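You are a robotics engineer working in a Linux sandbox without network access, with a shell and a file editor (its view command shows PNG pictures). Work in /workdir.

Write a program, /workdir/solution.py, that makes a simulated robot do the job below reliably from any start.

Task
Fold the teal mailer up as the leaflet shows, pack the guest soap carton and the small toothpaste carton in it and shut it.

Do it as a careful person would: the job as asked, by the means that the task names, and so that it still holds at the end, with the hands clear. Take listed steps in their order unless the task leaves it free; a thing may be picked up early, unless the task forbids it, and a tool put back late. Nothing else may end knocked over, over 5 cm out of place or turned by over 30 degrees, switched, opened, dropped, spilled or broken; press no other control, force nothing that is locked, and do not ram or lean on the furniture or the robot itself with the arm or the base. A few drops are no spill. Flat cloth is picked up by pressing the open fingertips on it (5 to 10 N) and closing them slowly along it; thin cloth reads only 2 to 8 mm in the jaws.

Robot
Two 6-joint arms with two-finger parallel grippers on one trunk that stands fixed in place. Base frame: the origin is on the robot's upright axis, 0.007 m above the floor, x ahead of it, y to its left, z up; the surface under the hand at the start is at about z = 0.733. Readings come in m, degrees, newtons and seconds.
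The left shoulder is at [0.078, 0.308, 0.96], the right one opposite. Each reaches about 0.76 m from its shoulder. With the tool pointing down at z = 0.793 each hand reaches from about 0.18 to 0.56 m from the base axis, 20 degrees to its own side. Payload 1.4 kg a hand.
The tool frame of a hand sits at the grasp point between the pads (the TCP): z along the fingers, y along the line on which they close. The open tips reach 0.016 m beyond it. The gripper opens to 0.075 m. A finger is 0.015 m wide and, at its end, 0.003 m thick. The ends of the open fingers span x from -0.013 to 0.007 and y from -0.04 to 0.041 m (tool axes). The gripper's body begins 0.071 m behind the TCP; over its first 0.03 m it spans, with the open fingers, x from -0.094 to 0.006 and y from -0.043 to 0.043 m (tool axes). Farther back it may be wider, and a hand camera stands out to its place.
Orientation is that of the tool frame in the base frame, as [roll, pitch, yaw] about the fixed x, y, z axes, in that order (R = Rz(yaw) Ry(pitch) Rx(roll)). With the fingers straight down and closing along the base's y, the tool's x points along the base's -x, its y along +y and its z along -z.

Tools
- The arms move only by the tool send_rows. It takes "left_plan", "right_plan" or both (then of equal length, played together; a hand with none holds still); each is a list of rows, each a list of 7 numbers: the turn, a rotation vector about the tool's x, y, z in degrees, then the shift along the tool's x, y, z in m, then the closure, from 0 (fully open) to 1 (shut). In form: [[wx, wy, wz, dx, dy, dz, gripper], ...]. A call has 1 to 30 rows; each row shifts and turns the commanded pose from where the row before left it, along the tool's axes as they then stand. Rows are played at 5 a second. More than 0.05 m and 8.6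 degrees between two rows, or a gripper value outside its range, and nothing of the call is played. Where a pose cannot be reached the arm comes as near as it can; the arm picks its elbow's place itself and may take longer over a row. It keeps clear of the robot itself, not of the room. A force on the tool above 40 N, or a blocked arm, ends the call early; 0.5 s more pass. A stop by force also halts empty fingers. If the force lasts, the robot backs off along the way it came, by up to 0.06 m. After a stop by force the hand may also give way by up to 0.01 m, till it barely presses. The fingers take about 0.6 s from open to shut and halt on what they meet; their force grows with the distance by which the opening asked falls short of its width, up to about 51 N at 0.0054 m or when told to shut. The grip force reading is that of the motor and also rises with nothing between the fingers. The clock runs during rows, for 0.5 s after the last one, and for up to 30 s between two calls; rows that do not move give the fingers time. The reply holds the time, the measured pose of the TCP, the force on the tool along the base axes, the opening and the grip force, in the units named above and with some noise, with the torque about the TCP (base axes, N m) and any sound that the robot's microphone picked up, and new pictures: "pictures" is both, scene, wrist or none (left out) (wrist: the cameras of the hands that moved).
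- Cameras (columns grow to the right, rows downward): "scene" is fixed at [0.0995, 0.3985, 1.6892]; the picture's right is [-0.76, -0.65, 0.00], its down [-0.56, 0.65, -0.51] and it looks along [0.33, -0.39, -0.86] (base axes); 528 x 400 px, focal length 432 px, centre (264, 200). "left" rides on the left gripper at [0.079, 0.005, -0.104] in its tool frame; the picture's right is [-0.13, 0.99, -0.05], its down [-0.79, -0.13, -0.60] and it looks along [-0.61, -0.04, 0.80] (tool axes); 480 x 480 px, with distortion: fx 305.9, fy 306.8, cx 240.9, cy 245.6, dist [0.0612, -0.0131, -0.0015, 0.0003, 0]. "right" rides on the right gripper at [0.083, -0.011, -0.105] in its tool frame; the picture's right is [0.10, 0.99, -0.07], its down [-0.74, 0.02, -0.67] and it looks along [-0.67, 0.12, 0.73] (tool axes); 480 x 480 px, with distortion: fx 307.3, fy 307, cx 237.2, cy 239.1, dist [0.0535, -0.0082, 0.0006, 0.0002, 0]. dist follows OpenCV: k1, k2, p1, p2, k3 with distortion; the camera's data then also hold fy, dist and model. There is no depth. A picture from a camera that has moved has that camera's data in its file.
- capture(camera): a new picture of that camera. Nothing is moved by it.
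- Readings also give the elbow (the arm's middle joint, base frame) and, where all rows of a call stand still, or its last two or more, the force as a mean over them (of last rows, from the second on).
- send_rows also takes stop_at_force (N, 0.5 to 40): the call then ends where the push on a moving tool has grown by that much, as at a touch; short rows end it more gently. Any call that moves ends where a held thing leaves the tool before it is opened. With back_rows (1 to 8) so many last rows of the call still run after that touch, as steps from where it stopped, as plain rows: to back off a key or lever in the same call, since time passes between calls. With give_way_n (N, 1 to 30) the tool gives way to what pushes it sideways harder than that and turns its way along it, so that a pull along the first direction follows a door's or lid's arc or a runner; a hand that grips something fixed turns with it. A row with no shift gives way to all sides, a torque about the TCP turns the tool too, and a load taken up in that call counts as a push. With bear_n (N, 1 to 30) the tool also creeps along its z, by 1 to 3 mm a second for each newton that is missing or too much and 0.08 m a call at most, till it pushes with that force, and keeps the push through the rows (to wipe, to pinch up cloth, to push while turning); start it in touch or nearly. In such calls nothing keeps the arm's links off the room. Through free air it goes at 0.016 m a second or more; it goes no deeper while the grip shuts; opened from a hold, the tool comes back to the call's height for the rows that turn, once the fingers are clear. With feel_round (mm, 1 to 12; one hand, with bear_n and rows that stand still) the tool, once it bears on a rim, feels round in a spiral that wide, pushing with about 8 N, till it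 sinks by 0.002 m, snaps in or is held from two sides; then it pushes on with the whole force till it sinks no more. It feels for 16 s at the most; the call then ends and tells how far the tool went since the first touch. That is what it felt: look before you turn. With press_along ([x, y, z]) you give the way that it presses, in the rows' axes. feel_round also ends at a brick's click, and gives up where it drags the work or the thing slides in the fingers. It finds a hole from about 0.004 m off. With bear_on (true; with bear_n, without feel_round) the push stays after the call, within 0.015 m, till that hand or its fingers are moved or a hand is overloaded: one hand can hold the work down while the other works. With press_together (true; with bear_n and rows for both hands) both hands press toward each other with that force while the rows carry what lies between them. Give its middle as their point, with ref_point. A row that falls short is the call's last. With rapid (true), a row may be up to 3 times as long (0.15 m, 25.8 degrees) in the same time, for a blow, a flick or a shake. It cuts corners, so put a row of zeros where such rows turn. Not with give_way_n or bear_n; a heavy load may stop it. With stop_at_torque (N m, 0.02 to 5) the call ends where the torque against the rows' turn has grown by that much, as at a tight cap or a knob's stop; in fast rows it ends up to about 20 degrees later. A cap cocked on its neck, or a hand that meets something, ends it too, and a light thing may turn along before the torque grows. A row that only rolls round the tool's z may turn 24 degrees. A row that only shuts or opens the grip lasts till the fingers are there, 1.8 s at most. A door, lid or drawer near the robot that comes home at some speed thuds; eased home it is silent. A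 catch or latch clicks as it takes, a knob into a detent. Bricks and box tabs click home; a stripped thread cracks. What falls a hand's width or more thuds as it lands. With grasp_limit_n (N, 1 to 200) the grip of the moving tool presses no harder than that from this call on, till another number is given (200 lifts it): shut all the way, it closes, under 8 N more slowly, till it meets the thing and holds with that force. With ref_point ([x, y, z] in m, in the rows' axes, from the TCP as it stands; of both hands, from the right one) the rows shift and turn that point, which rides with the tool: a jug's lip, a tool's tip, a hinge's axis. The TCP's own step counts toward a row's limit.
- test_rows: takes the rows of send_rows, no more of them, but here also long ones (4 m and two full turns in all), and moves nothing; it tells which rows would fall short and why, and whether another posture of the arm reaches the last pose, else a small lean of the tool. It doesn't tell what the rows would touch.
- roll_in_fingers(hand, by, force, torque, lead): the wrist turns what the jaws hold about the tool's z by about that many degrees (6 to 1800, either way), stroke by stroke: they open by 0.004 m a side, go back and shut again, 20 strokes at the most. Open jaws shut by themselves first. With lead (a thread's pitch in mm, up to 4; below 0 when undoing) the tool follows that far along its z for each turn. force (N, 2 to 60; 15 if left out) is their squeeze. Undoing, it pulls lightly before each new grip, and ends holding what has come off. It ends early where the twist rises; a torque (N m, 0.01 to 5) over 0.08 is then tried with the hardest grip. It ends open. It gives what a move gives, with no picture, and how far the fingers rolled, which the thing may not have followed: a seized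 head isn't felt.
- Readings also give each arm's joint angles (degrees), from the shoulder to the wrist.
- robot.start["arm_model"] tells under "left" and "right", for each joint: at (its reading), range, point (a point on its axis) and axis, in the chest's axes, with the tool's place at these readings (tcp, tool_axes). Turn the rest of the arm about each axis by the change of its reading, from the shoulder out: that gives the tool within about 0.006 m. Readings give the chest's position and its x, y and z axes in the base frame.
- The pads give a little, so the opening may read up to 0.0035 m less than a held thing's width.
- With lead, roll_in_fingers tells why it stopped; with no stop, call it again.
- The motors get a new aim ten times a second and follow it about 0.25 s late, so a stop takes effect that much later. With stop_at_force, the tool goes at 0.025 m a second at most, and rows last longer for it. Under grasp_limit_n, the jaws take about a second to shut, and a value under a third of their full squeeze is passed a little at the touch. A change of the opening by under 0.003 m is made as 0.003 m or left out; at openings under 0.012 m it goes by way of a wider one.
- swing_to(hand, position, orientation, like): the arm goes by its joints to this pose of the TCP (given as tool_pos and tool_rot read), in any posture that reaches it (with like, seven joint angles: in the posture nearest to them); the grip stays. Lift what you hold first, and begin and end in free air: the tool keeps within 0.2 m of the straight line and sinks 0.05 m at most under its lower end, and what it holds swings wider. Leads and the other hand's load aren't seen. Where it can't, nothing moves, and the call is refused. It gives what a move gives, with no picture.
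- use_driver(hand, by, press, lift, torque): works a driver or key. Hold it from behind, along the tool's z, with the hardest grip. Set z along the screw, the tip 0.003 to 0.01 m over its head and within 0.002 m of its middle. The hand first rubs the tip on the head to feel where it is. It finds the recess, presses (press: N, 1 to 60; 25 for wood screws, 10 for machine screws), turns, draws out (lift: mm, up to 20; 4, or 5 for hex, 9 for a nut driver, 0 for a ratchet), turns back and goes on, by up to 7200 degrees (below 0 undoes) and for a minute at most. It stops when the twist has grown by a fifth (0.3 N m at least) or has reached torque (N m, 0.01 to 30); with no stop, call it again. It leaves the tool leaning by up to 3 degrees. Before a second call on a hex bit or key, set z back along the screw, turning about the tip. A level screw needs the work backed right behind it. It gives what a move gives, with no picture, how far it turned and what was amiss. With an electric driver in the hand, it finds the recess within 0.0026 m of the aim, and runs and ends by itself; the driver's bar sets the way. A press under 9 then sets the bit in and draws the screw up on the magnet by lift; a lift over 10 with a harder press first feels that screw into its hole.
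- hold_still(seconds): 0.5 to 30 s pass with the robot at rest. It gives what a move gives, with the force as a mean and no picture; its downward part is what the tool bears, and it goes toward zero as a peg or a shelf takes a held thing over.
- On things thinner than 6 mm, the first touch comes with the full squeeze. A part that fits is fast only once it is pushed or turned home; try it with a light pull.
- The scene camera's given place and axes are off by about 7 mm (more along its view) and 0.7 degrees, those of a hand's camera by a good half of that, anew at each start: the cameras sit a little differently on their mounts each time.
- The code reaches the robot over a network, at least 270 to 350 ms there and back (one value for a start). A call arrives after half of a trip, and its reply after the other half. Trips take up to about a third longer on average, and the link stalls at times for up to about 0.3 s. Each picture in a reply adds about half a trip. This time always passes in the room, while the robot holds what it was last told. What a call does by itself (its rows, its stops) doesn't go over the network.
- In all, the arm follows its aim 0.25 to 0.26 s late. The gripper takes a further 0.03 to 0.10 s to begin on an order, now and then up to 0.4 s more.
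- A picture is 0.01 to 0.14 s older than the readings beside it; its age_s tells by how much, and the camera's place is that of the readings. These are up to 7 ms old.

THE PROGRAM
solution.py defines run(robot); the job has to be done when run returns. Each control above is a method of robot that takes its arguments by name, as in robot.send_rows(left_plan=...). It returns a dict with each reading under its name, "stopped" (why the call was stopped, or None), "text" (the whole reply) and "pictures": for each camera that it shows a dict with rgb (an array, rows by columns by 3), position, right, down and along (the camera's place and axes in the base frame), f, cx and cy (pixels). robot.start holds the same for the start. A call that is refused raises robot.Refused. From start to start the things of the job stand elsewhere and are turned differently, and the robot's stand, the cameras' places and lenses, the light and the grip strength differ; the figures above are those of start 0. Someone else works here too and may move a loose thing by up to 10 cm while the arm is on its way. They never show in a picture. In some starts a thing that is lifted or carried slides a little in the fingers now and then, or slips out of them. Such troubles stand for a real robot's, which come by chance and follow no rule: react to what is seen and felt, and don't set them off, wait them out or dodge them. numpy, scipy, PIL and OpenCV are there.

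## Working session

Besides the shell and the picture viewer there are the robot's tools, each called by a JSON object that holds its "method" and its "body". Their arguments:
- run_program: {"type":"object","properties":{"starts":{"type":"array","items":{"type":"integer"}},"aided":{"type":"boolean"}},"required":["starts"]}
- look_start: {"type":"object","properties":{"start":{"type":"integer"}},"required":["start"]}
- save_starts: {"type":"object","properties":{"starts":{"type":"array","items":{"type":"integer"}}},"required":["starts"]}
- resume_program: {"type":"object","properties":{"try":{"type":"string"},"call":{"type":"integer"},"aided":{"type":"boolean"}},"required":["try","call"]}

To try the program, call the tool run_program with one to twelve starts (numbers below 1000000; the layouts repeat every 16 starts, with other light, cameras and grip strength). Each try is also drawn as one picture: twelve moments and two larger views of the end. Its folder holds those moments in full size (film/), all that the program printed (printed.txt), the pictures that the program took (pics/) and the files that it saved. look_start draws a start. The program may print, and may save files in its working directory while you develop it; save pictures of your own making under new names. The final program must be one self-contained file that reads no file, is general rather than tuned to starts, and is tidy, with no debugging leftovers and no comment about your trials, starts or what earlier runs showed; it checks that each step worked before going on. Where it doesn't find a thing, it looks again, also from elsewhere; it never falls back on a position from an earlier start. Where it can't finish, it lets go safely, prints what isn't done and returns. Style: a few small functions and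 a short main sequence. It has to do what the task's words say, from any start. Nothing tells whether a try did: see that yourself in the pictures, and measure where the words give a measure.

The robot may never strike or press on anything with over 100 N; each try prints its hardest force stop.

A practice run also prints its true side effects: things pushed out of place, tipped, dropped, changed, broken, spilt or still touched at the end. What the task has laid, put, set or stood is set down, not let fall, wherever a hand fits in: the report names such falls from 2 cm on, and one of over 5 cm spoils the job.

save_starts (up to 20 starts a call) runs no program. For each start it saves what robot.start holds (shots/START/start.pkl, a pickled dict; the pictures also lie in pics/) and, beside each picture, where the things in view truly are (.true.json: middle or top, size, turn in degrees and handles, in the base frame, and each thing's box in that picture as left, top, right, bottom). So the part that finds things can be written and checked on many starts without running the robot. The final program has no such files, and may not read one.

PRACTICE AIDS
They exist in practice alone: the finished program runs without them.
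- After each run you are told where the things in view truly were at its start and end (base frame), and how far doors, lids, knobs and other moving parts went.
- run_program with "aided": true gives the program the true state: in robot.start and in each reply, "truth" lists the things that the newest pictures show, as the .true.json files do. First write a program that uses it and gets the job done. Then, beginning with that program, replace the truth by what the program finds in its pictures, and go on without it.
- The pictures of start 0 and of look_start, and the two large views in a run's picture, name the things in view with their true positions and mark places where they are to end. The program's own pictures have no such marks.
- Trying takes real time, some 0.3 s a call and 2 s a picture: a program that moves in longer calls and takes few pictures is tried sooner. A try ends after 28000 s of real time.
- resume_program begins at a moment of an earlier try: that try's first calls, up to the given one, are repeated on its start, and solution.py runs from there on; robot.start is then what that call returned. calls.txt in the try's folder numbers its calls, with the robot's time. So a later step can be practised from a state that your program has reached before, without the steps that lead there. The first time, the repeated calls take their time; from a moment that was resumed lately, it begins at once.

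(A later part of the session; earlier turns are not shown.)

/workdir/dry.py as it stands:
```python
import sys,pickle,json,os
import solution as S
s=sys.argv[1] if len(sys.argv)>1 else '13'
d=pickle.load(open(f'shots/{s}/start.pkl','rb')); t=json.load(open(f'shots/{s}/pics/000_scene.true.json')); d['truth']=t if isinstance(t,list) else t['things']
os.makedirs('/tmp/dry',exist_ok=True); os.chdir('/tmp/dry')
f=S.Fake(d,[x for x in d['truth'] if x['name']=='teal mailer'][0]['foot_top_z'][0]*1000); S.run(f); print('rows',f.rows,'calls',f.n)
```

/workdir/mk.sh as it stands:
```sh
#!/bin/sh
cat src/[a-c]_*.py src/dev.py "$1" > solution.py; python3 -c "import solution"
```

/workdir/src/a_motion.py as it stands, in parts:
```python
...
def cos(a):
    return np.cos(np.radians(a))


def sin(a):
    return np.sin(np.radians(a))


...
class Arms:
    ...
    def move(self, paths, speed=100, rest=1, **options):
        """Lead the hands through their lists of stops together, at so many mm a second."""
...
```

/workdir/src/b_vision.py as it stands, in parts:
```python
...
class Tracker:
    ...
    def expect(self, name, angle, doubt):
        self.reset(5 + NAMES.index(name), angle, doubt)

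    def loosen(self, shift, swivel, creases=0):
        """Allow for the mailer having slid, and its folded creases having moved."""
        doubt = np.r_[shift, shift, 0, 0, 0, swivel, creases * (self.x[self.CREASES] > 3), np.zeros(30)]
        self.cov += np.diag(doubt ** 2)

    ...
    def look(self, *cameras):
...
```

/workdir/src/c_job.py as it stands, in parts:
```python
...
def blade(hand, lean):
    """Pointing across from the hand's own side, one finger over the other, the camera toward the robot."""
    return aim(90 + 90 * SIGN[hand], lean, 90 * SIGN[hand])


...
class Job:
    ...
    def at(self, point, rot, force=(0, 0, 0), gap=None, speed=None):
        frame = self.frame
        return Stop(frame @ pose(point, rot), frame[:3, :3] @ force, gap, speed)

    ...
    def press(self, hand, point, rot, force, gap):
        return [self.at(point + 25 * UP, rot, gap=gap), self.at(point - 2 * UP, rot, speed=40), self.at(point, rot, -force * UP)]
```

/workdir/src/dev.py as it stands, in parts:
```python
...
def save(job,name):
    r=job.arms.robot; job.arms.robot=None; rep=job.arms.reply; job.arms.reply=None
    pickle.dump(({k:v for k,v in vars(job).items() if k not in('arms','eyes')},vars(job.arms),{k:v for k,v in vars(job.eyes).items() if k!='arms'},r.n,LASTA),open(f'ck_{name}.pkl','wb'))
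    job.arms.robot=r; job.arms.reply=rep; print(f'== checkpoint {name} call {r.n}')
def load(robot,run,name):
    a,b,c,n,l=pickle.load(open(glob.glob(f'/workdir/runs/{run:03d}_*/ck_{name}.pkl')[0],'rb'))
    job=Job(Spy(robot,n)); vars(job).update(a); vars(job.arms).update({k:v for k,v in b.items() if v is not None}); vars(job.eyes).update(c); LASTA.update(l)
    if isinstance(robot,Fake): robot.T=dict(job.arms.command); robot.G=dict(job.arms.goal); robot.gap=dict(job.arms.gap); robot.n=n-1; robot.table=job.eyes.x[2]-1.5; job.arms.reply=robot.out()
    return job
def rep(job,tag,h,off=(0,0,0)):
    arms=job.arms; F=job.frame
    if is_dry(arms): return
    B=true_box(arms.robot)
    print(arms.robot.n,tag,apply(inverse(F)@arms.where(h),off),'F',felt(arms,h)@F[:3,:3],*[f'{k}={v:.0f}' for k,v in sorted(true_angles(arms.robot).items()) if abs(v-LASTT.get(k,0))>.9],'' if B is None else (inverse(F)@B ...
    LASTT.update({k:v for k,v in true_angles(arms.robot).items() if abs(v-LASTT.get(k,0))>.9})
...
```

{"method": "run_program", "body": {"starts": [13], "aided": true}}

```text
start 13: the program ran to its end; ended at 77 s after 39 calls; force stops 0; side effects: gift box is still touched; picture: runs/022_start13/film.png
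truly, at the start (base frame, m): teal mailer middle [0.405, -0.054, 0.738], turned -95.0 degrees; guest soap carton middle [0.573, 0.145, 0.746], turned 154.0 degrees; teal mailer inside top [0.409, -0.055, 0.74], turned -95.0 degrees; small toothpaste carton middle [0.376, -0.484, 0.746], turned -82.0 degrees; teal mailer right inner wall middle [0.387, -0.248, 0.738], turned to 0.0 degrees (shut 90.0, open 0.0); teal mailer right front ear middle [0.308, -0.161, 0.738], turned to -0.0 degrees (shut 90.0, open 0.0); teal mailer right wall top middle [0.39, -0.214, 0.738], turned to 0.0 degrees (shut 90.0, open 0.0); teal mailer right outer wall middle [0.393, -0.179, 0.738], turned to -0.0 degrees (shut 90.0, open 0.0); teal mailer right back ear middle [0.48, -0.177, 0.738], turned to 0.0 degrees (shut 90.0, open 0.0); teal mailer front wall middle [0.317, -0.046, 0.738], turned to 0.0 degrees (shut 90.0, open 0.0); teal mailer back wall middle [0.493, -0.063, 0.738], turned to -0.0 degrees (shut 90.0, open 0.0); teal mailer right lid wing middle [0.569, -0.175, 0.738], turned to 0.0 degrees (shut 90.0, open 0.0); teal mailer left front ear middle [0.329, 0.068, 0.738], turned to -0.0 degrees (shut 90.0, open 0.0); teal mailer lid middle [0.579, -0.071, 0.738], turned to -0.0 degrees (shut 90.0, open 0.0); teal mailer left inner wall middle [0.423, 0.139, 0.738], turned to 0.0 degrees (shut 90.0, open 0.0); teal mailer left outer wall middle [0.416, 0.07, 0.738], turned to -0.0 degrees (shut 90.0, open 0.0)
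truly, at the end (base frame, m): teal mailer middle [0.392, -0.019, 0.738], turned -95.0 degrees; guest soap carton middle [0.573, 0.145, 0.746], turned 154.0 degrees; teal mailer inside top [0.396, -0.019, 0.74], turned -95.0 degrees; small toothpaste carton middle [0.376, -0.484, 0.746], turned -82.0 degrees; teal mailer front wall middle [0.305, -0.012, 0.739], turned to 0.0 degrees (shut 90.0, open 0.0); teal mailer back wall middle [0.48, -0.026, 0.738], turned to -0.0 degrees (shut 90.0, open 0.0); teal mailer right outer wall middle [0.382, -0.144, 0.739], turned to 0.3 degrees (shut 90.0, open 0.0); teal mailer right inner wall middle [0.376, -0.211, 0.75], turned to -1.3 degrees (shut 90.0, open 0.0); teal mailer right wall top middle [0.379, -0.178, 0.74], turned to 17.5 degrees (shut 90.0, open 0.0); teal mailer right front ear middle [0.296, -0.126, 0.739], turned to 0.0 degrees (shut 90.0, open 0.0); teal mailer right back ear middle [0.469, -0.141, 0.739], turned to 0.0 degrees (shut 90.0, open 0.0); teal mailer left outer wall middle [0.402, 0.106, 0.739], turned to 0.0 degrees (shut 90.0, open 0.0); teal mailer left front ear middle [0.315, 0.103, 0.739], turned to 0.0 degrees (shut 90.0, open 0.0); teal mailer left back ear middle [0.488, 0.088, 0.739], turned to 0.0 degrees (shut 90.0, open 0.0); teal mailer lid middle [0.566, -0.033, 0.738], turned to 0.0 degrees (shut 90.0, open 0.0); teal mailer left wall top middle [0.405, 0.14, 0.739], turned to -0.0 degrees (shut 90.0, open 0.0)
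truly, parts that move: teal mailer right inner wall turns from 90 (shut) to 0 (open) degrees: 0 at the start, -1.3 to 14.9 on the way, -1.3 at the end; teal mailer right front ear turns from 90 (shut) to 0 (open) degrees: -0 at the start, -0 to -0 on the way, 0 at the end; teal mailer right wall top turns from 90 (shut) to 0 (open) degrees: 0 at the start, 0 to 38.4 on the way, 17.5 at the end; teal mailer right outer wall turns from 90 (shut) to 0 (open) degrees: -0 at the start, -0 to 2.5 on the way, 0.3 at the end; teal mailer right back ear turns from 90 (shut) to 0 (open) degrees: 0 at the start, 0 to 0 on the way, 0 at the end; teal mailer front wall turns from 90 (shut) to 0 (open) degrees: 0 at the start, 0 to 0 on the way, 0 at the end; teal mailer back wall turns from 90 (shut) to 0 (open) degrees: -0 at the start, -0 to -0 on the way, -0 at the end; teal mailer right lid wing turns from 90 (shut) to 0 (open) degrees: 0 at the start, 0 to 0 on the way, 0 at the end
[5] look s322/324 [409 -60 -96] err[ 4 -6  0] 
[8] look l164/184 r233/252 [411 -56 -96] err[ 6 -2  4] 
[11] look l221/241 r173/193 [411 -55 -96] err[ 6 -1  2] 
[14] look l171/208 r233/268 [410 -55 -96] err[ 5 -1  4] 
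== checkpoint survey call 14
16 press [-40.7   7.8   1.8] F [  0.2  -0.3 -12.5] [-1 -5 -4]
17 drag [-90.6 -11.    0.6] F [ -4.3  -1.6 -11.5] [-33 -21  -4]
[21] look l100/117 r107/127 s210/211 [396 -21 -95] err[ 4 -2  3] 
23 hold [37.1 -4.1 -2.1] F [ -0.5  -0.4 -16.4] [-2 -4 -4]
[25] look r82/100 s250/261 [396 -22 -95] err[ 4 -3  4] 
== checkpoint held call 25
26 down [231.8  -3.4  -0.7] F [-0.5  0.3 -0.2] [-2 -4 -4]
[27] look r80/95 [396 -22 -95] err[ 4 -3  4] 
27 down [232.3  -3.6  -0.5] F [-0.5  0.3 -0.2] [-2 -4 -4]
28 push [222.7  -2.7  -0.3] F [-5.6  0.2 -0.3] [-2 -4 -4]
29 1 [222.3  -2.4   2.4] F [-5.7  0.1  0.4] [-2 -4 -4]
30 4 [222.1  -2.5   7.7] F [-5.3 -0.   2.1] innerR=1 outerR=2 topR=1 [-2 -4 -4]
31 8 [220.9  -2.5  17.7] F [-5.6  0.1  1.7] innerR=5 topR=6 [-2 -4 -4]
32 12 [217.3  -2.6  29. ] F [-5.5  0.1  0.8] innerR=11 topR=11 [-2 -4 -4]
33 16 [213.9  -2.9  36.4] F [-5.3  0.2  1.1] innerR=14 topR=14 [-2 -4 -4]
34 20 [208.2  -2.8  45.8] F [-4.8  0.3 -0.4] innerR=15 topR=24 [-2 -4 -4]
35 25 [197.9  -2.9  54.4] F [-3.3  0.4  1. ] outerR=0 topR=38 [-2 -4 -4]
36 30 [178.7   1.   64.1] F [-1.   0.5  1.1] innerR=-1 topR=18 [-2 -4 -4]
37 36 [167.4   3.3  72.8] F [0.3 0.2 1.8] [-2 -4 -4]
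38 42 [159.5   4.4  82.9] F [0.1 0.1 1.2] [-2 -4 -4]
39 rel [241.    2.1  87.9] F [ 0.3 -0.4  2.1] [-2 -4 -4]
== checkpoint pried call 39
```

```bash
cd /workdir; cat > e5.py <<'E'
def run(robot):
    job=load(robot,22,'pried'); arms=job.arms; eyes=job.eyes; at=job.at
    eyes.expect('top+',18,5)
    arms.move({'left':[at([40,0,0],blade('left',35)),at([40,0,20],blade('left',35))]+job.press('left',np.array([60,0,0]),blade('left',35),18,0),'right':[at([245,0,50],blade('right',50),gap=0),at([240,0,5],blade('right',50))]})
    eyes.loosen(3,1); eyes.look('right','scene')
    def Q(a,v=25): return at([156-50*-cos(a),0,max(4,50*sin(a))],blade('right',np.interp(a,[0,60,90],[50,40,20])),speed=v)
    arms.move({'right':[Q(0)]})
    a0=0
    for seq in((20,40,60,70,80,70,60,50,40,20),(50,60,70,80,90,100,110,100,90,80,70,50),(90,100,110,120,130,140,150,130,110,90,60)):
        for a in seq:
            arms.move({'right':[Q(b) for b in np.linspace(a0,a,4)[1:]]},rest=0); a0=a; rep(job,a,'right')
    robot=arms.robot; robot.hold_still(seconds=10); rep(job,'10s','right')
    eyes.expect('top+',80,15); eyes.look('right','scene')
    save(job,'x')
E
./mk.sh e5.py; python3 dry.py
```

```text
== checkpoint x call 75
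rows 169 calls 75
```

{"method": "resume_program", "body": {"try": "022_start13", "call": 39, "aided": true}}

```text
start 13: the program ran to its end; ended at 156 s after 40 calls; force stops 0; side effects: gift box is still touched; picture: runs/023_start13/film.png
truly, at the start (base frame, m): teal mailer middle [0.405, -0.054, 0.738], turned -95.0 degrees; guest soap carton middle [0.573, 0.145, 0.746], turned 154.0 degrees; teal mailer inside top [0.409, -0.055, 0.74], turned -95.0 degrees; small toothpaste carton middle [0.376, -0.484, 0.746], turned -82.0 degrees; teal mailer right inner wall middle [0.387, -0.248, 0.738], turned to 0.0 degrees (shut 90.0, open 0.0); teal mailer right front ear middle [0.308, -0.161, 0.738], turned to -0.0 degrees (shut 90.0, open 0.0); teal mailer right wall top middle [0.39, -0.214, 0.738], turned to 0.0 degrees (shut 90.0, open 0.0); teal mailer right outer wall middle [0.393, -0.179, 0.738], turned to -0.0 degrees (shut 90.0, open 0.0); teal mailer right back ear middle [0.48, -0.177, 0.738], turned to 0.0 degrees (shut 90.0, open 0.0); teal mailer front wall middle [0.317, -0.046, 0.738], turned to 0.0 degrees (shut 90.0, open 0.0); teal mailer back wall middle [0.493, -0.063, 0.738], turned to -0.0 degrees (shut 90.0, open 0.0); teal mailer right lid wing middle [0.569, -0.175, 0.738], turned to 0.0 degrees (shut 90.0, open 0.0); teal mailer left front ear middle [0.329, 0.068, 0.738], turned to -0.0 degrees (shut 90.0, open 0.0); teal mailer lid middle [0.579, -0.071, 0.738], turned to -0.0 degrees (shut 90.0, open 0.0); teal mailer left inner wall middle [0.423, 0.139, 0.738], turned to 0.0 degrees (shut 90.0, open 0.0); teal mailer left outer wall middle [0.416, 0.07, 0.738], turned to -0.0 degrees (shut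 90.0, open 0.0)
truly, at the end (base frame, m): teal mailer middle [0.392, -0.019, 0.738], turned -95.0 degrees; guest soap carton middle [0.573, 0.145, 0.746], turned 154.0 degrees; teal mailer inside top [0.396, -0.019, 0.74], turned -95.0 degrees; small toothpaste carton middle [0.376, -0.484, 0.746], turned -82.0 degrees; teal mailer right inner wall middle [0.379, -0.182, 0.776], turned to 1.5 degrees (shut 90.0, open 0.0); teal mailer right wall top middle [0.379, -0.176, 0.743], turned to 78.1 degrees (shut 90.0, open 0.0); teal mailer right outer wall middle [0.382, -0.144, 0.739], turned to 0.6 degrees (shut 90.0, open 0.0); teal mailer front wall middle [0.305, -0.012, 0.739], turned to 0.0 degrees (shut 90.0, open 0.0); teal mailer back wall middle [0.48, -0.026, 0.738], turned to 0.0 degrees (shut 90.0, open 0.0); teal mailer right front ear middle [0.296, -0.127, 0.739], turned to 0.0 degrees (shut 90.0, open 0.0); teal mailer right back ear middle [0.469, -0.141, 0.739], turned to 0.0 degrees (shut 90.0, open 0.0); teal mailer left outer wall middle [0.402, 0.105, 0.739], turned to 0.0 degrees (shut 90.0, open 0.0); teal mailer left front ear middle [0.315, 0.103, 0.739], turned to 0.0 degrees (shut 90.0, open 0.0); teal mailer lid middle [0.566, -0.033, 0.738], turned to -0.0 degrees (shut 90.0, open 0.0); teal mailer left back ear middle [0.488, 0.088, 0.739], turned to 0.0 degrees (shut 90.0, open 0.0); teal mailer right lid wing middle [0.558, -0.138, 0.739], turned to 0.0 degrees (shut 90.0, open 0.0)
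truly, parts that move: teal mailer right inner wall turns from 90 (shut) to 0 (open) degrees: 0 at the start, -1.3 to 14.9 on the way, 1.5 at the end; teal mailer right front ear turns from 90 (shut) to 0 (open) degrees: -0 at the start, -0 to -0 on the way, 0 at the end; teal mailer right wall top turns from 90 (shut) to 0 (open) degrees: 0 at the start, 0 to 147.6 on the way, 78.1 at the end; teal mailer right outer wall turns from 90 (shut) to 0 (open) degrees: -0 at the start, -0 to 10.2 on the way, 0.6 at the end; teal mailer right back ear turns from 90 (shut) to 0 (open) degrees: 0 at the start, 0 to 0 on the way, 0 at the end; teal mailer front wall turns from 90 (shut) to 0 (open) degrees: 0 at the start, 0 to 0 on the way, 0 at the end; teal mailer back wall turns from 90 (shut) to 0 (open) degrees: -0 at the start, -0 to -0 on the way, 0 at the end; teal mailer right lid wing turns from 90 (shut) to 0 (open) degrees: 0 at the start, 0 to 0 on the way, 0 at the end
-2.5  39.9] F [-0.6 -0.   0.1] innerR=9 outerR=8 topR=40 [-3 -4 -4]
47 70 [175.3  -2.6  46. ] F [-0.4  0.1  0. ] innerR=11 outerR=10 topR=46 [-3 -4 -4]
48 80 [169.2  -2.3  47.2] F [-1.   0.  -0.3] topR=53 [-3 -4 -4]
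49 70 [179.9  -2.1  41.3] F [-1.1 -0.1  1. ] innerR=9 topR=46 [-3 -4 -4]
50 60 [186.2  -1.5  36.7] F [-0.5 -0.4  1.4] innerR=6 outerR=9 topR=40 [-3 -4 -4]
51 50 [191.2  -1.6  34.6] F [-0.6  0.2  0.8] innerR=6 outerR=8 topR=37 [-3 -4 -4]
52 40 [197.5  -2.1  28.6] F [-1.   0.2 -0. ] innerR=4 outerR=6 topR=33 [-3 -4 -4]
53 20 [206.1   0.7  14.4] F [-0.8 -0.3  0.1] innerR=2 outerR=2 topR=27 [-3 -4 -4]
54 50 [190.3  -2.5  35.4] F [-0.4 -0.1  0. ] innerR=6 outerR=5 topR=39 [-3 -4 -4]
55 60 [182.9  -2.2  39.6] F [ 0.2 -0.1  1.1] innerR=8 outerR=6 topR=44 [-3 -4 -4]
56 70 [175.   -2.6  45.4] F [-0.6  0.2 -0.4] innerR=10 outerR=8 topR=50 [-3 -4 -4]
57 80 [168.8  -2.5  46.9] F [-0.6 -0.   0.5] innerR=11 outerR=9 topR=56 [-3 -4 -4]
58 90 [163.   -2.7  47.3] F [-1.3  0.1  0.1] topR=63 [-3 -4 -4]
59 100 [156.9  -2.3  45.2] F [-1.9 -0.   0.1] outerR=8 topR=75 [-3 -4 -4]
60 110 [147.7  -2.4  43. ] F [-1.7 -0.   0.2] outerR=6 topR=91 [-3 -4 -4]
61 100 [157.4  -1.8  44.8] F [-1.9 -0.2 -0.2] innerR=7 topR=81 [-3 -4 -4]
62 90 [163.1  -2.1  45.3] F [-1.1 -0.1  0.9] innerR=6 topR=73 [-3 -4 -4]
63 80 [170.8  -1.2  45.2] F [-0.9 -0.1  1. ] innerR=4 topR=65 [-3 -4 -4]
64 70 [177.9  -1.5  42.5] F [-0.6 -0.2  1.1] outerR=5 topR=59 [-3 -4 -4]
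65 50 [190.6   0.9  35.9] F [-0.6 -0.2  0.2] innerR=2 outerR=2 topR=50 [-3 -4 -4]
66 90 [158.7  -1.3  48.6] F [-0.1 -0.1  1. ] innerR=6 outerR=5 topR=81 [-3 -4 -4]
67 100 [154.4  -1.5  45.8] F [-1.  -0.2  0.7] innerR=7 outerR=4 topR=87 [-3 -4 -4]
68 110 [144.6  -1.3  44. ] F [-0.9 -0.1  0.5] innerR=8 topR=100 [-3 -4 -4]
69 120 [136.2  -1.6  40.3] F [-0.7 -0.1  0.7] topR=112 [-3 -4 -4]
70 130 [129.4  -1.2  35.3] F [-1.1 -0.1 -0.3] topR=124 [-3 -4 -4]
71 140 [123.9  -1.2  29.4] F [-1.2 -0.1 -0.4] topR=135 [-3 -4 -4]
72 150 [118.6  -1.2  21.7] F [-1.2 -0.1 -0.3] outerR=2 topR=148 [-3 -4 -4]
73 130 [127.7   0.7  35.7] F [-0.8 -0.2 -0.4] innerR=6 outerR=0 topR=129 [-3 -4 -4]
74 110 [143.5  -1.4  44.3] F [-0.8 -0.1 -0.2] innerR=4 topR=108 [-3 -4 -4]
75 90 [159.1  -2.4  47.9] F [-0.3 -0.   0.2] innerR=2 topR=90 [-3 -4 -4]
76 60 [185.3  -0.6  38.4] F [-0.6 -0.5  0.7] innerR=2 topR=78 [-3 -4 -4]
77 10s [185.3  -0.6  38.4] F [-0.6 -0.5  0.7] [-3 -4 -4]
[79] look r111/137 s242/250 [396 -21 -95] err[ 4 -2  3] topR=79/78
== checkpoint x call 79
```

```bash
cd /workdir; head -9 runs/023_start13/printed.txt; cat > e5.py <<'E'
def run(robot):
    job=load(robot,23,'x'); arms=job.arms; eyes=job.eyes; at=job.at
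    def Q(a,v=40): return at([156-50*-cos(a),0,50*sin(a)+(5 if a>150 else 0)],blade('right',np.interp(a,[0,60,90],[50,40,20])),speed=v)
    a0=60
    for a,w in((148,10),(60,0),(148,30),(60,0),(148,0),(60,0),(170,0),(60,0),(185,0),(60,0),(200,5),(60,30)):
        arms.move({'right':[Q(b) for b in np.linspace(a0,a,9)[1:]]},rest=0); a0=a; rep(job,a,'right')
        if w: arms.robot.hold_still(seconds=w); rep(job,f'{w}s','right')
    save(job,'x')
E
./mk.sh e5.py; python3 dry.py
```

```text
[42] look r60/81 s243/251 [396 -22 -95] err[ 4 -3  4] topR=17/18
44 20 [205.7  -4.3  15.6] F [-1.2  0.2 -0.6] innerR=3 outerR=2 topR=25 [-3 -4 -4]
45 40 [197.5  -4.5  30.1] F [-1.   0.1 -0.2] innerR=6 outerR=4 topR=32 [-3 -4 -4]
46 60 [183.9  -2.5  39.9] F [-0.6 -0.   0.1] innerR=9 outerR=8 topR=40 [-3 -4 -4]
47 70 [175.3  -2.6  46. ] F [-0.4  0.1  0. ] innerR=11 outerR=10 topR=46 [-3 -4 -4]
48 80 [169.2  -2.3  47.2] F [-1.   0.  -0.3] topR=53 [-3 -4 -4]
49 70 [179.9  -2.1  41.3] F [-1.1 -0.1  1. ] innerR=9 topR=46 [-3 -4 -4]
50 60 [186.2  -1.5  36.7] F [-0.5 -0.4  1.4] innerR=6 outerR=9 topR=40 [-3 -4 -4]
51 50 [191.2  -1.6  34.6] F [-0.6  0.2  0.8] innerR=6 outerR=8 topR=37 [-3 -4 -4]
== checkpoint x call 95
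rows 204 calls 95
```

{"method": "resume_program", "body": {"try": "023_start13", "call": 79, "aided": true}}

```text
start 13: the program ran to its end; ended at 286 s after 16 calls; force stops 0; side effects: gift box is still touched; picture: runs/024_start13/film.png
truly, at the start (base frame, m): teal mailer middle [0.405, -0.054, 0.738], turned -95.0 degrees; guest soap carton middle [0.573, 0.145, 0.746], turned 154.0 degrees; teal mailer inside top [0.409, -0.055, 0.74], turned -95.0 degrees; small toothpaste carton middle [0.376, -0.484, 0.746], turned -82.0 degrees; teal mailer right inner wall middle [0.387, -0.248, 0.738], turned to 0.0 degrees (shut 90.0, open 0.0); teal mailer right front ear middle [0.308, -0.161, 0.738], turned to -0.0 degrees (shut 90.0, open 0.0); teal mailer right wall top middle [0.39, -0.214, 0.738], turned to 0.0 degrees (shut 90.0, open 0.0); teal mailer right outer wall middle [0.393, -0.179, 0.738], turned to -0.0 degrees (shut 90.0, open 0.0); teal mailer right back ear middle [0.48, -0.177, 0.738], turned to 0.0 degrees (shut 90.0, open 0.0); teal mailer front wall middle [0.317, -0.046, 0.738], turned to 0.0 degrees (shut 90.0, open 0.0); teal mailer back wall middle [0.493, -0.063, 0.738], turned to -0.0 degrees (shut 90.0, open 0.0); teal mailer right lid wing middle [0.569, -0.175, 0.738], turned to 0.0 degrees (shut 90.0, open 0.0); teal mailer left front ear middle [0.329, 0.068, 0.738], turned to -0.0 degrees (shut 90.0, open 0.0); teal mailer lid middle [0.579, -0.071, 0.738], turned to -0.0 degrees (shut 90.0, open 0.0); teal mailer left inner wall middle [0.423, 0.139, 0.738], turned to 0.0 degrees (shut 90.0, open 0.0); teal mailer left outer wall middle [0.416, 0.07, 0.738], turned to -0.0 degrees (shut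 90.0, open 0.0)
truly, at the end (base frame, m): teal mailer middle [0.392, -0.019, 0.738], turned -95.0 degrees; guest soap carton middle [0.573, 0.145, 0.746], turned 154.0 degrees; teal mailer inside top [0.396, -0.019, 0.74], turned -95.0 degrees; small toothpaste carton middle [0.376, -0.484, 0.746], turned -82.0 degrees; teal mailer right inner wall middle [0.38, -0.167, 0.775], turned to 12.3 degrees (shut 90.0, open 0.0); teal mailer right wall top middle [0.379, -0.175, 0.742], turned to 91.8 degrees (shut 90.0, open 0.0); teal mailer right outer wall middle [0.382, -0.144, 0.738], turned to 0.0 degrees (shut 90.0, open 0.0); teal mailer front wall middle [0.305, -0.012, 0.739], turned to 0.0 degrees (shut 90.0, open 0.0); teal mailer back wall middle [0.48, -0.026, 0.738], turned to 0.0 degrees (shut 90.0, open 0.0); teal mailer right front ear middle [0.296, -0.127, 0.739], turned to -0.0 degrees (shut 90.0, open 0.0); teal mailer right back ear middle [0.469, -0.141, 0.739], turned to 0.0 degrees (shut 90.0, open 0.0); teal mailer left outer wall middle [0.402, 0.105, 0.738], turned to -0.0 degrees (shut 90.0, open 0.0); teal mailer left front ear middle [0.315, 0.103, 0.739], turned to 0.0 degrees (shut 90.0, open 0.0); teal mailer lid middle [0.566, -0.033, 0.738], turned to -0.0 degrees (shut 90.0, open 0.0); teal mailer left back ear middle [0.488, 0.088, 0.739], turned to 0.0 degrees (shut 90.0, open 0.0); teal mailer right lid wing middle [0.558, -0.138, 0.739], turned to 0.0 degrees (shut 90.0, open 0.0)
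truly, parts that move: teal mailer right inner wall turns from 90 (shut) to 0 (open) degrees: 0 at the start, -1.3 to 25.7 on the way, 12.3 at the end; teal mailer right front ear turns from 90 (shut) to 0 (open) degrees: -0 at the start, -0 to -0 on the way, -0 at the end; teal mailer right wall top turns from 90 (shut) to 0 (open) degrees: 0 at the start, 0 to 157.2 on the way, 91.8 at the end; teal mailer right outer wall turns from 90 (shut) to 0 (open) degrees: -0 at the start, -0 to 10.2 on the way, 0 at the end; teal mailer right back ear turns from 90 (shut) to 0 (open) degrees: 0 at the start, 0 to 0 on the way, 0 at the end; teal mailer front wall turns from 90 (shut) to 0 (open) degrees: 0 at the start, 0 to 0 on the way, 0 at the end; teal mailer back wall turns from 90 (shut) to 0 (open) degrees: -0 at the start, -0 to -0 on the way, 0 at the end; teal mailer right lid wing turns from 90 (shut) to 0 (open) degrees: 0 at the start, 0 to 0 on the way, 0 at the end
80 148 [117.5  -1.2  24.7] F [-0.7  0.   0.5] innerR=6 topR=147 [-2 -4 -3]
81 10s [117.5  -1.2  24.7] F [-0.7  0.   0.5] [-2 -4 -3]
82 60 [185.9  -1.9  38.1] F [-0.5 -0.4  1.1] innerR=2 topR=87 [-2 -4 -3]
83 148 [117.4  -1.8  24.2] F [-0.6  0.1  0.2] innerR=6 topR=148 [-2 -4 -3]
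84 30s [117.4  -1.8  24.2] F [-0.6  0.1  0.2] [-2 -4 -3]
85 60 [184.6  -1.9  37.9] F [-0.4 -0.3  0.7] innerR=2 topR=88 [-2 -4 -3]
86 148 [117.4  -0.9  24.6] F [-0.7 -0.   0.2] innerR=5 topR=147 [-2 -4 -3]
87 60 [184.3  -1.9  38.4] F [ 0.1 -0.5  1.3] innerR=2 topR=88 [-2 -4 -3]
88 170 [111.7  -2.2  14.5] F [-1.2  0.1 -0.8] innerR=11 topR=157 [-2 -4 -3]
89 60 [185.6  -3.2  37.1] F [-0.5 -0.3  0.8] innerR=2 topR=91 [-2 -4 -3]
90 185 [111.7  -2.2   7.1] F [-2.2  0.2 -3.2] innerR=26 topR=154 [-2 -4 -3]
91 60 [185.9  -0.5  38.8] F [-0.4 -0.5  1.3] innerR=10 topR=92 [-2 -4 -3]
92 200 [112.   -0.5   6.3] F [ -4.1   0.3 -10.9] innerR=26 topR=154 [-2 -4 -3]
93 5s [112.   -0.5   6.3] F [ -4.1   0.3 -10.9] [-2 -4 -3]
94 60 [185.7  -3.1  38.1] F [-0.4 -0.2  1.4] innerR=12 topR=92 [-2 -4 -3]
95 30s [185.7  -3.1  38.1] F [-0.4 -0.2  1.4] [-2 -4 -3]
== checkpoint x call 95
```

```bash
cd /workdir
cat > e5.py <<'E'
def run(robot):
    job=load(robot,24,'x'); arms=job.arms; eyes=job.eyes; at=job.at
    def Q(a,v=40,r=50): return at([156-r*-cos(a),0,r*sin(a)+4],blade('right',-15),speed=v)
    arms.move({'right':[at([190,0,100],blade('right',0)),Q(130,80,120),Q(130)]})
    a0=130
    for a,w in((75,3),(130,0),(45,3),(130,0),(20,3),(130,0),(0,3),(130,3)):
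        arms.move({'right':[Q(b) for b in np.linspace(a0,a,9)[1:]]},rest=w*5); a0=a; rep(job,a,'right')
E
./mk.sh e5.py; python3 dry.py
```

```text
  !! call 96 {'arms': (-38, 'motor-motor', 23)}
  !! call 97 {'arms': (-31, 'motor-motor', 0)}
  !! call 98 {'arms': (-37, 'motor-motor', 7)}
  !! call 99 {'arms': (-32, 'motor-motor', 0)}
  !! call 101 {'arms': (-37, 'motor-motor', 15)}
  !! call 102 {'arms': (-31, 'motor-motor', 0)}
  !! call 104 {'arms': (-37, 'motor-motor', 15)}
  !! call 105 {'arms': (-29, 'motor-motor', 0)}
  !! call 107 {'arms': (-37, 'motor-motor', 29)}
  !! call 108 {'arms': (-37, 'motor-motor', 0)}
rows 214 calls 108
```

{"method": "resume_program", "body": {"try": "024_start13", "call": 95, "aided": true}}

```text
start 13: the program ran to its end; ended at 340 s after 13 calls; force stops 0; side effects: gift box is still touched; picture: runs/025_start13/film.png
truly, at the start (base frame, m): teal mailer middle [0.405, -0.054, 0.738], turned -95.0 degrees; guest soap carton middle [0.573, 0.145, 0.746], turned 154.0 degrees; teal mailer inside top [0.409, -0.055, 0.74], turned -95.0 degrees; small toothpaste carton middle [0.376, -0.484, 0.746], turned -82.0 degrees; teal mailer right inner wall middle [0.387, -0.248, 0.738], turned to 0.0 degrees (shut 90.0, open 0.0); teal mailer right front ear middle [0.308, -0.161, 0.738], turned to -0.0 degrees (shut 90.0, open 0.0); teal mailer right wall top middle [0.39, -0.214, 0.738], turned to 0.0 degrees (shut 90.0, open 0.0); teal mailer right outer wall middle [0.393, -0.179, 0.738], turned to -0.0 degrees (shut 90.0, open 0.0); teal mailer right back ear middle [0.48, -0.177, 0.738], turned to 0.0 degrees (shut 90.0, open 0.0); teal mailer front wall middle [0.317, -0.046, 0.738],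 turned to 0.0 degrees (shut 90.0, open 0.0); teal mailer back wall middle [0.493, -0.063, 0.738], turned to -0.0 degrees (shut 90.0, open 0.0); teal mailer right lid wing middle [0.569, -0.175, 0.738], turned to 0.0 degrees (shut 90.0, open 0.0); teal mailer left front ear middle [0.329, 0.068, 0.738], turned to -0.0 degrees (shut 90.0, open 0.0); teal mailer lid middle [0.579, -0.071, 0.738], turned to -0.0 degrees (shut 90.0, open 0.0); teal mailer left inner wall middle [0.423, 0.139, 0.738], turned to 0.0 degrees (shut 90.0, open 0.0); teal mailer left outer wall middle [0.416, 0.07, 0.738], turned to -0.0 degrees (shut 90.0, open 0.0)
truly, at the end (base frame, m): teal mailer middle [0.392, -0.019, 0.738], turned -95.0 degrees; guest soap carton middle [0.573, 0.145, 0.746], turned 154.0 degrees; teal mailer inside top [0.396, -0.019, 0.74], turned -95.0 degrees; small toothpaste carton middle [0.376, -0.484, 0.746], turned -82.0 degrees; teal mailer right outer wall middle [0.382, -0.144, 0.739], turned to 0.0 degrees (shut 90.0, open 0.0); teal mailer right wall top middle [0.379, -0.178, 0.74], turned to 18.8 degrees (shut 90.0, open 0.0); teal mailer right inner wall middle [0.376, -0.209, 0.755], turned to 8.4 degrees (shut 90.0, open 0.0); teal mailer front wall middle [0.305, -0.012, 0.739], turned to 0.0 degrees (shut 90.0, open 0.0); teal mailer right back ear middle [0.469, -0.141, 0.739], turned to 0.0 degrees (shut 90.0, open 0.0); teal mailer back wall middle [0.48, -0.026, 0.738], turned to 0.0 degrees (shut 90.0, open 0.0); teal mailer right front ear middle [0.296, -0.126, 0.739], turned to 0.0 degrees (shut 90.0, open 0.0); teal mailer left outer wall middle [0.402, 0.106, 0.739], turned to 0.0 degrees (shut 90.0, open 0.0); teal mailer right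 lid wing middle [0.558, -0.138, 0.739], turned to 0.0 degrees (shut 90.0, open 0.0); teal mailer left front ear middle [0.315, 0.103, 0.739], turned to 0.0 degrees (shut 90.0, open 0.0); teal mailer lid middle [0.566, -0.033, 0.738], turned to -0.0 degrees (shut 90.0, open 0.0); teal mailer left back ear middle [0.488, 0.089, 0.739], turned to 0.0 degrees (shut 90.0, open 0.0)
truly, parts that move: teal mailer right inner wall turns from 90 (shut) to 0 (open) degrees: 0 at the start, 0 to 25.7 on the way, 8.4 at the end; teal mailer right front ear turns from 90 (shut) to 0 (open) degrees: -0 at the start, -0 to -0 on the way, 0 at the end; teal mailer right wall top turns from 90 (shut) to 0 (open) degrees: 0 at the start, -4.7 to 157.2 on the way, 18.8 at the end; teal mailer right outer wall turns from 90 (shut) to 0 (open) degrees: -0 at the start, -0 to 0.9 on the way, 0 at the end; teal mailer right back ear turns from 90 (shut) to 0 (open) degrees: 0 at the start, 0 to 0 on the way, 0 at the end; teal mailer front wall turns from 90 (shut) to 0 (open) degrees: 0 at the start, 0 to 0 on the way, 0 at the end; teal mailer back wall turns from 90 (shut) to 0 (open) degrees: -0 at the start, -0 to -0 on the way, 0 at the end; teal mailer right lid wing turns from 90 (shut) to 0 (open) degrees: 0 at the start, 0 to 0 on the way, 0 at the end
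   [96] TEXT ['the right forearm leant on something, up to 10 N'] None
97 75 [169.5  -0.6  49.6] F [-0.3  0.1  2.2] innerR=9 topR=64 [-2 -4 -3]
   [98] TEXT ['the right forearm leant on something, up to 5 N'] None
98 130 [128.9   0.9  45.2] F [-0.4  0.2  0.3] topR=73 [-2 -4 -3]
   [99] TEXT ['the right forearm leant on something, up to 4 N'] None
100 45 [191.6  -1.   37. ] F [-0.4 -0.   3. ] innerR=7 topR=37 [-2 -4 -3]
   [101] TEXT ['the right forearm leant on something, up to 5 N'] None
101 130 [129.3  -0.1  45.4] F [-0.5  0.3  0.5] innerR=8 topR=62 [-2 -4 -3]
103 20 [203.9  -1.8  18.9] F [-0.4  0.1  1.8] innerR=6 topR=13 [-2 -4 -3]
   [104] TEXT ['the right forearm leant on something, up to 6 N'] None
104 130 [129.2  -0.5  45. ] F [-0.6  0.3  1.3] innerR=8 topR=37 [-2 -4 -3]
   [105] TEXT ['the right forearm leant on something, up to 5 N'] None
106 0 [207.7  -1.9   3.7] F [-0.4  0.2  1.6] innerR=4 topR=-5 [-2 -4 -3]
   [107] TEXT ['the right forearm leant on something, up to 6 N'] None
   [108] TEXT ['the left forearm leant on something, up to 4 N'] None
108 130 [128.7  -0.8  44.1] F [-0.5  0.4  1.6] innerR=8 topR=19 [-2 -4 -3]
```

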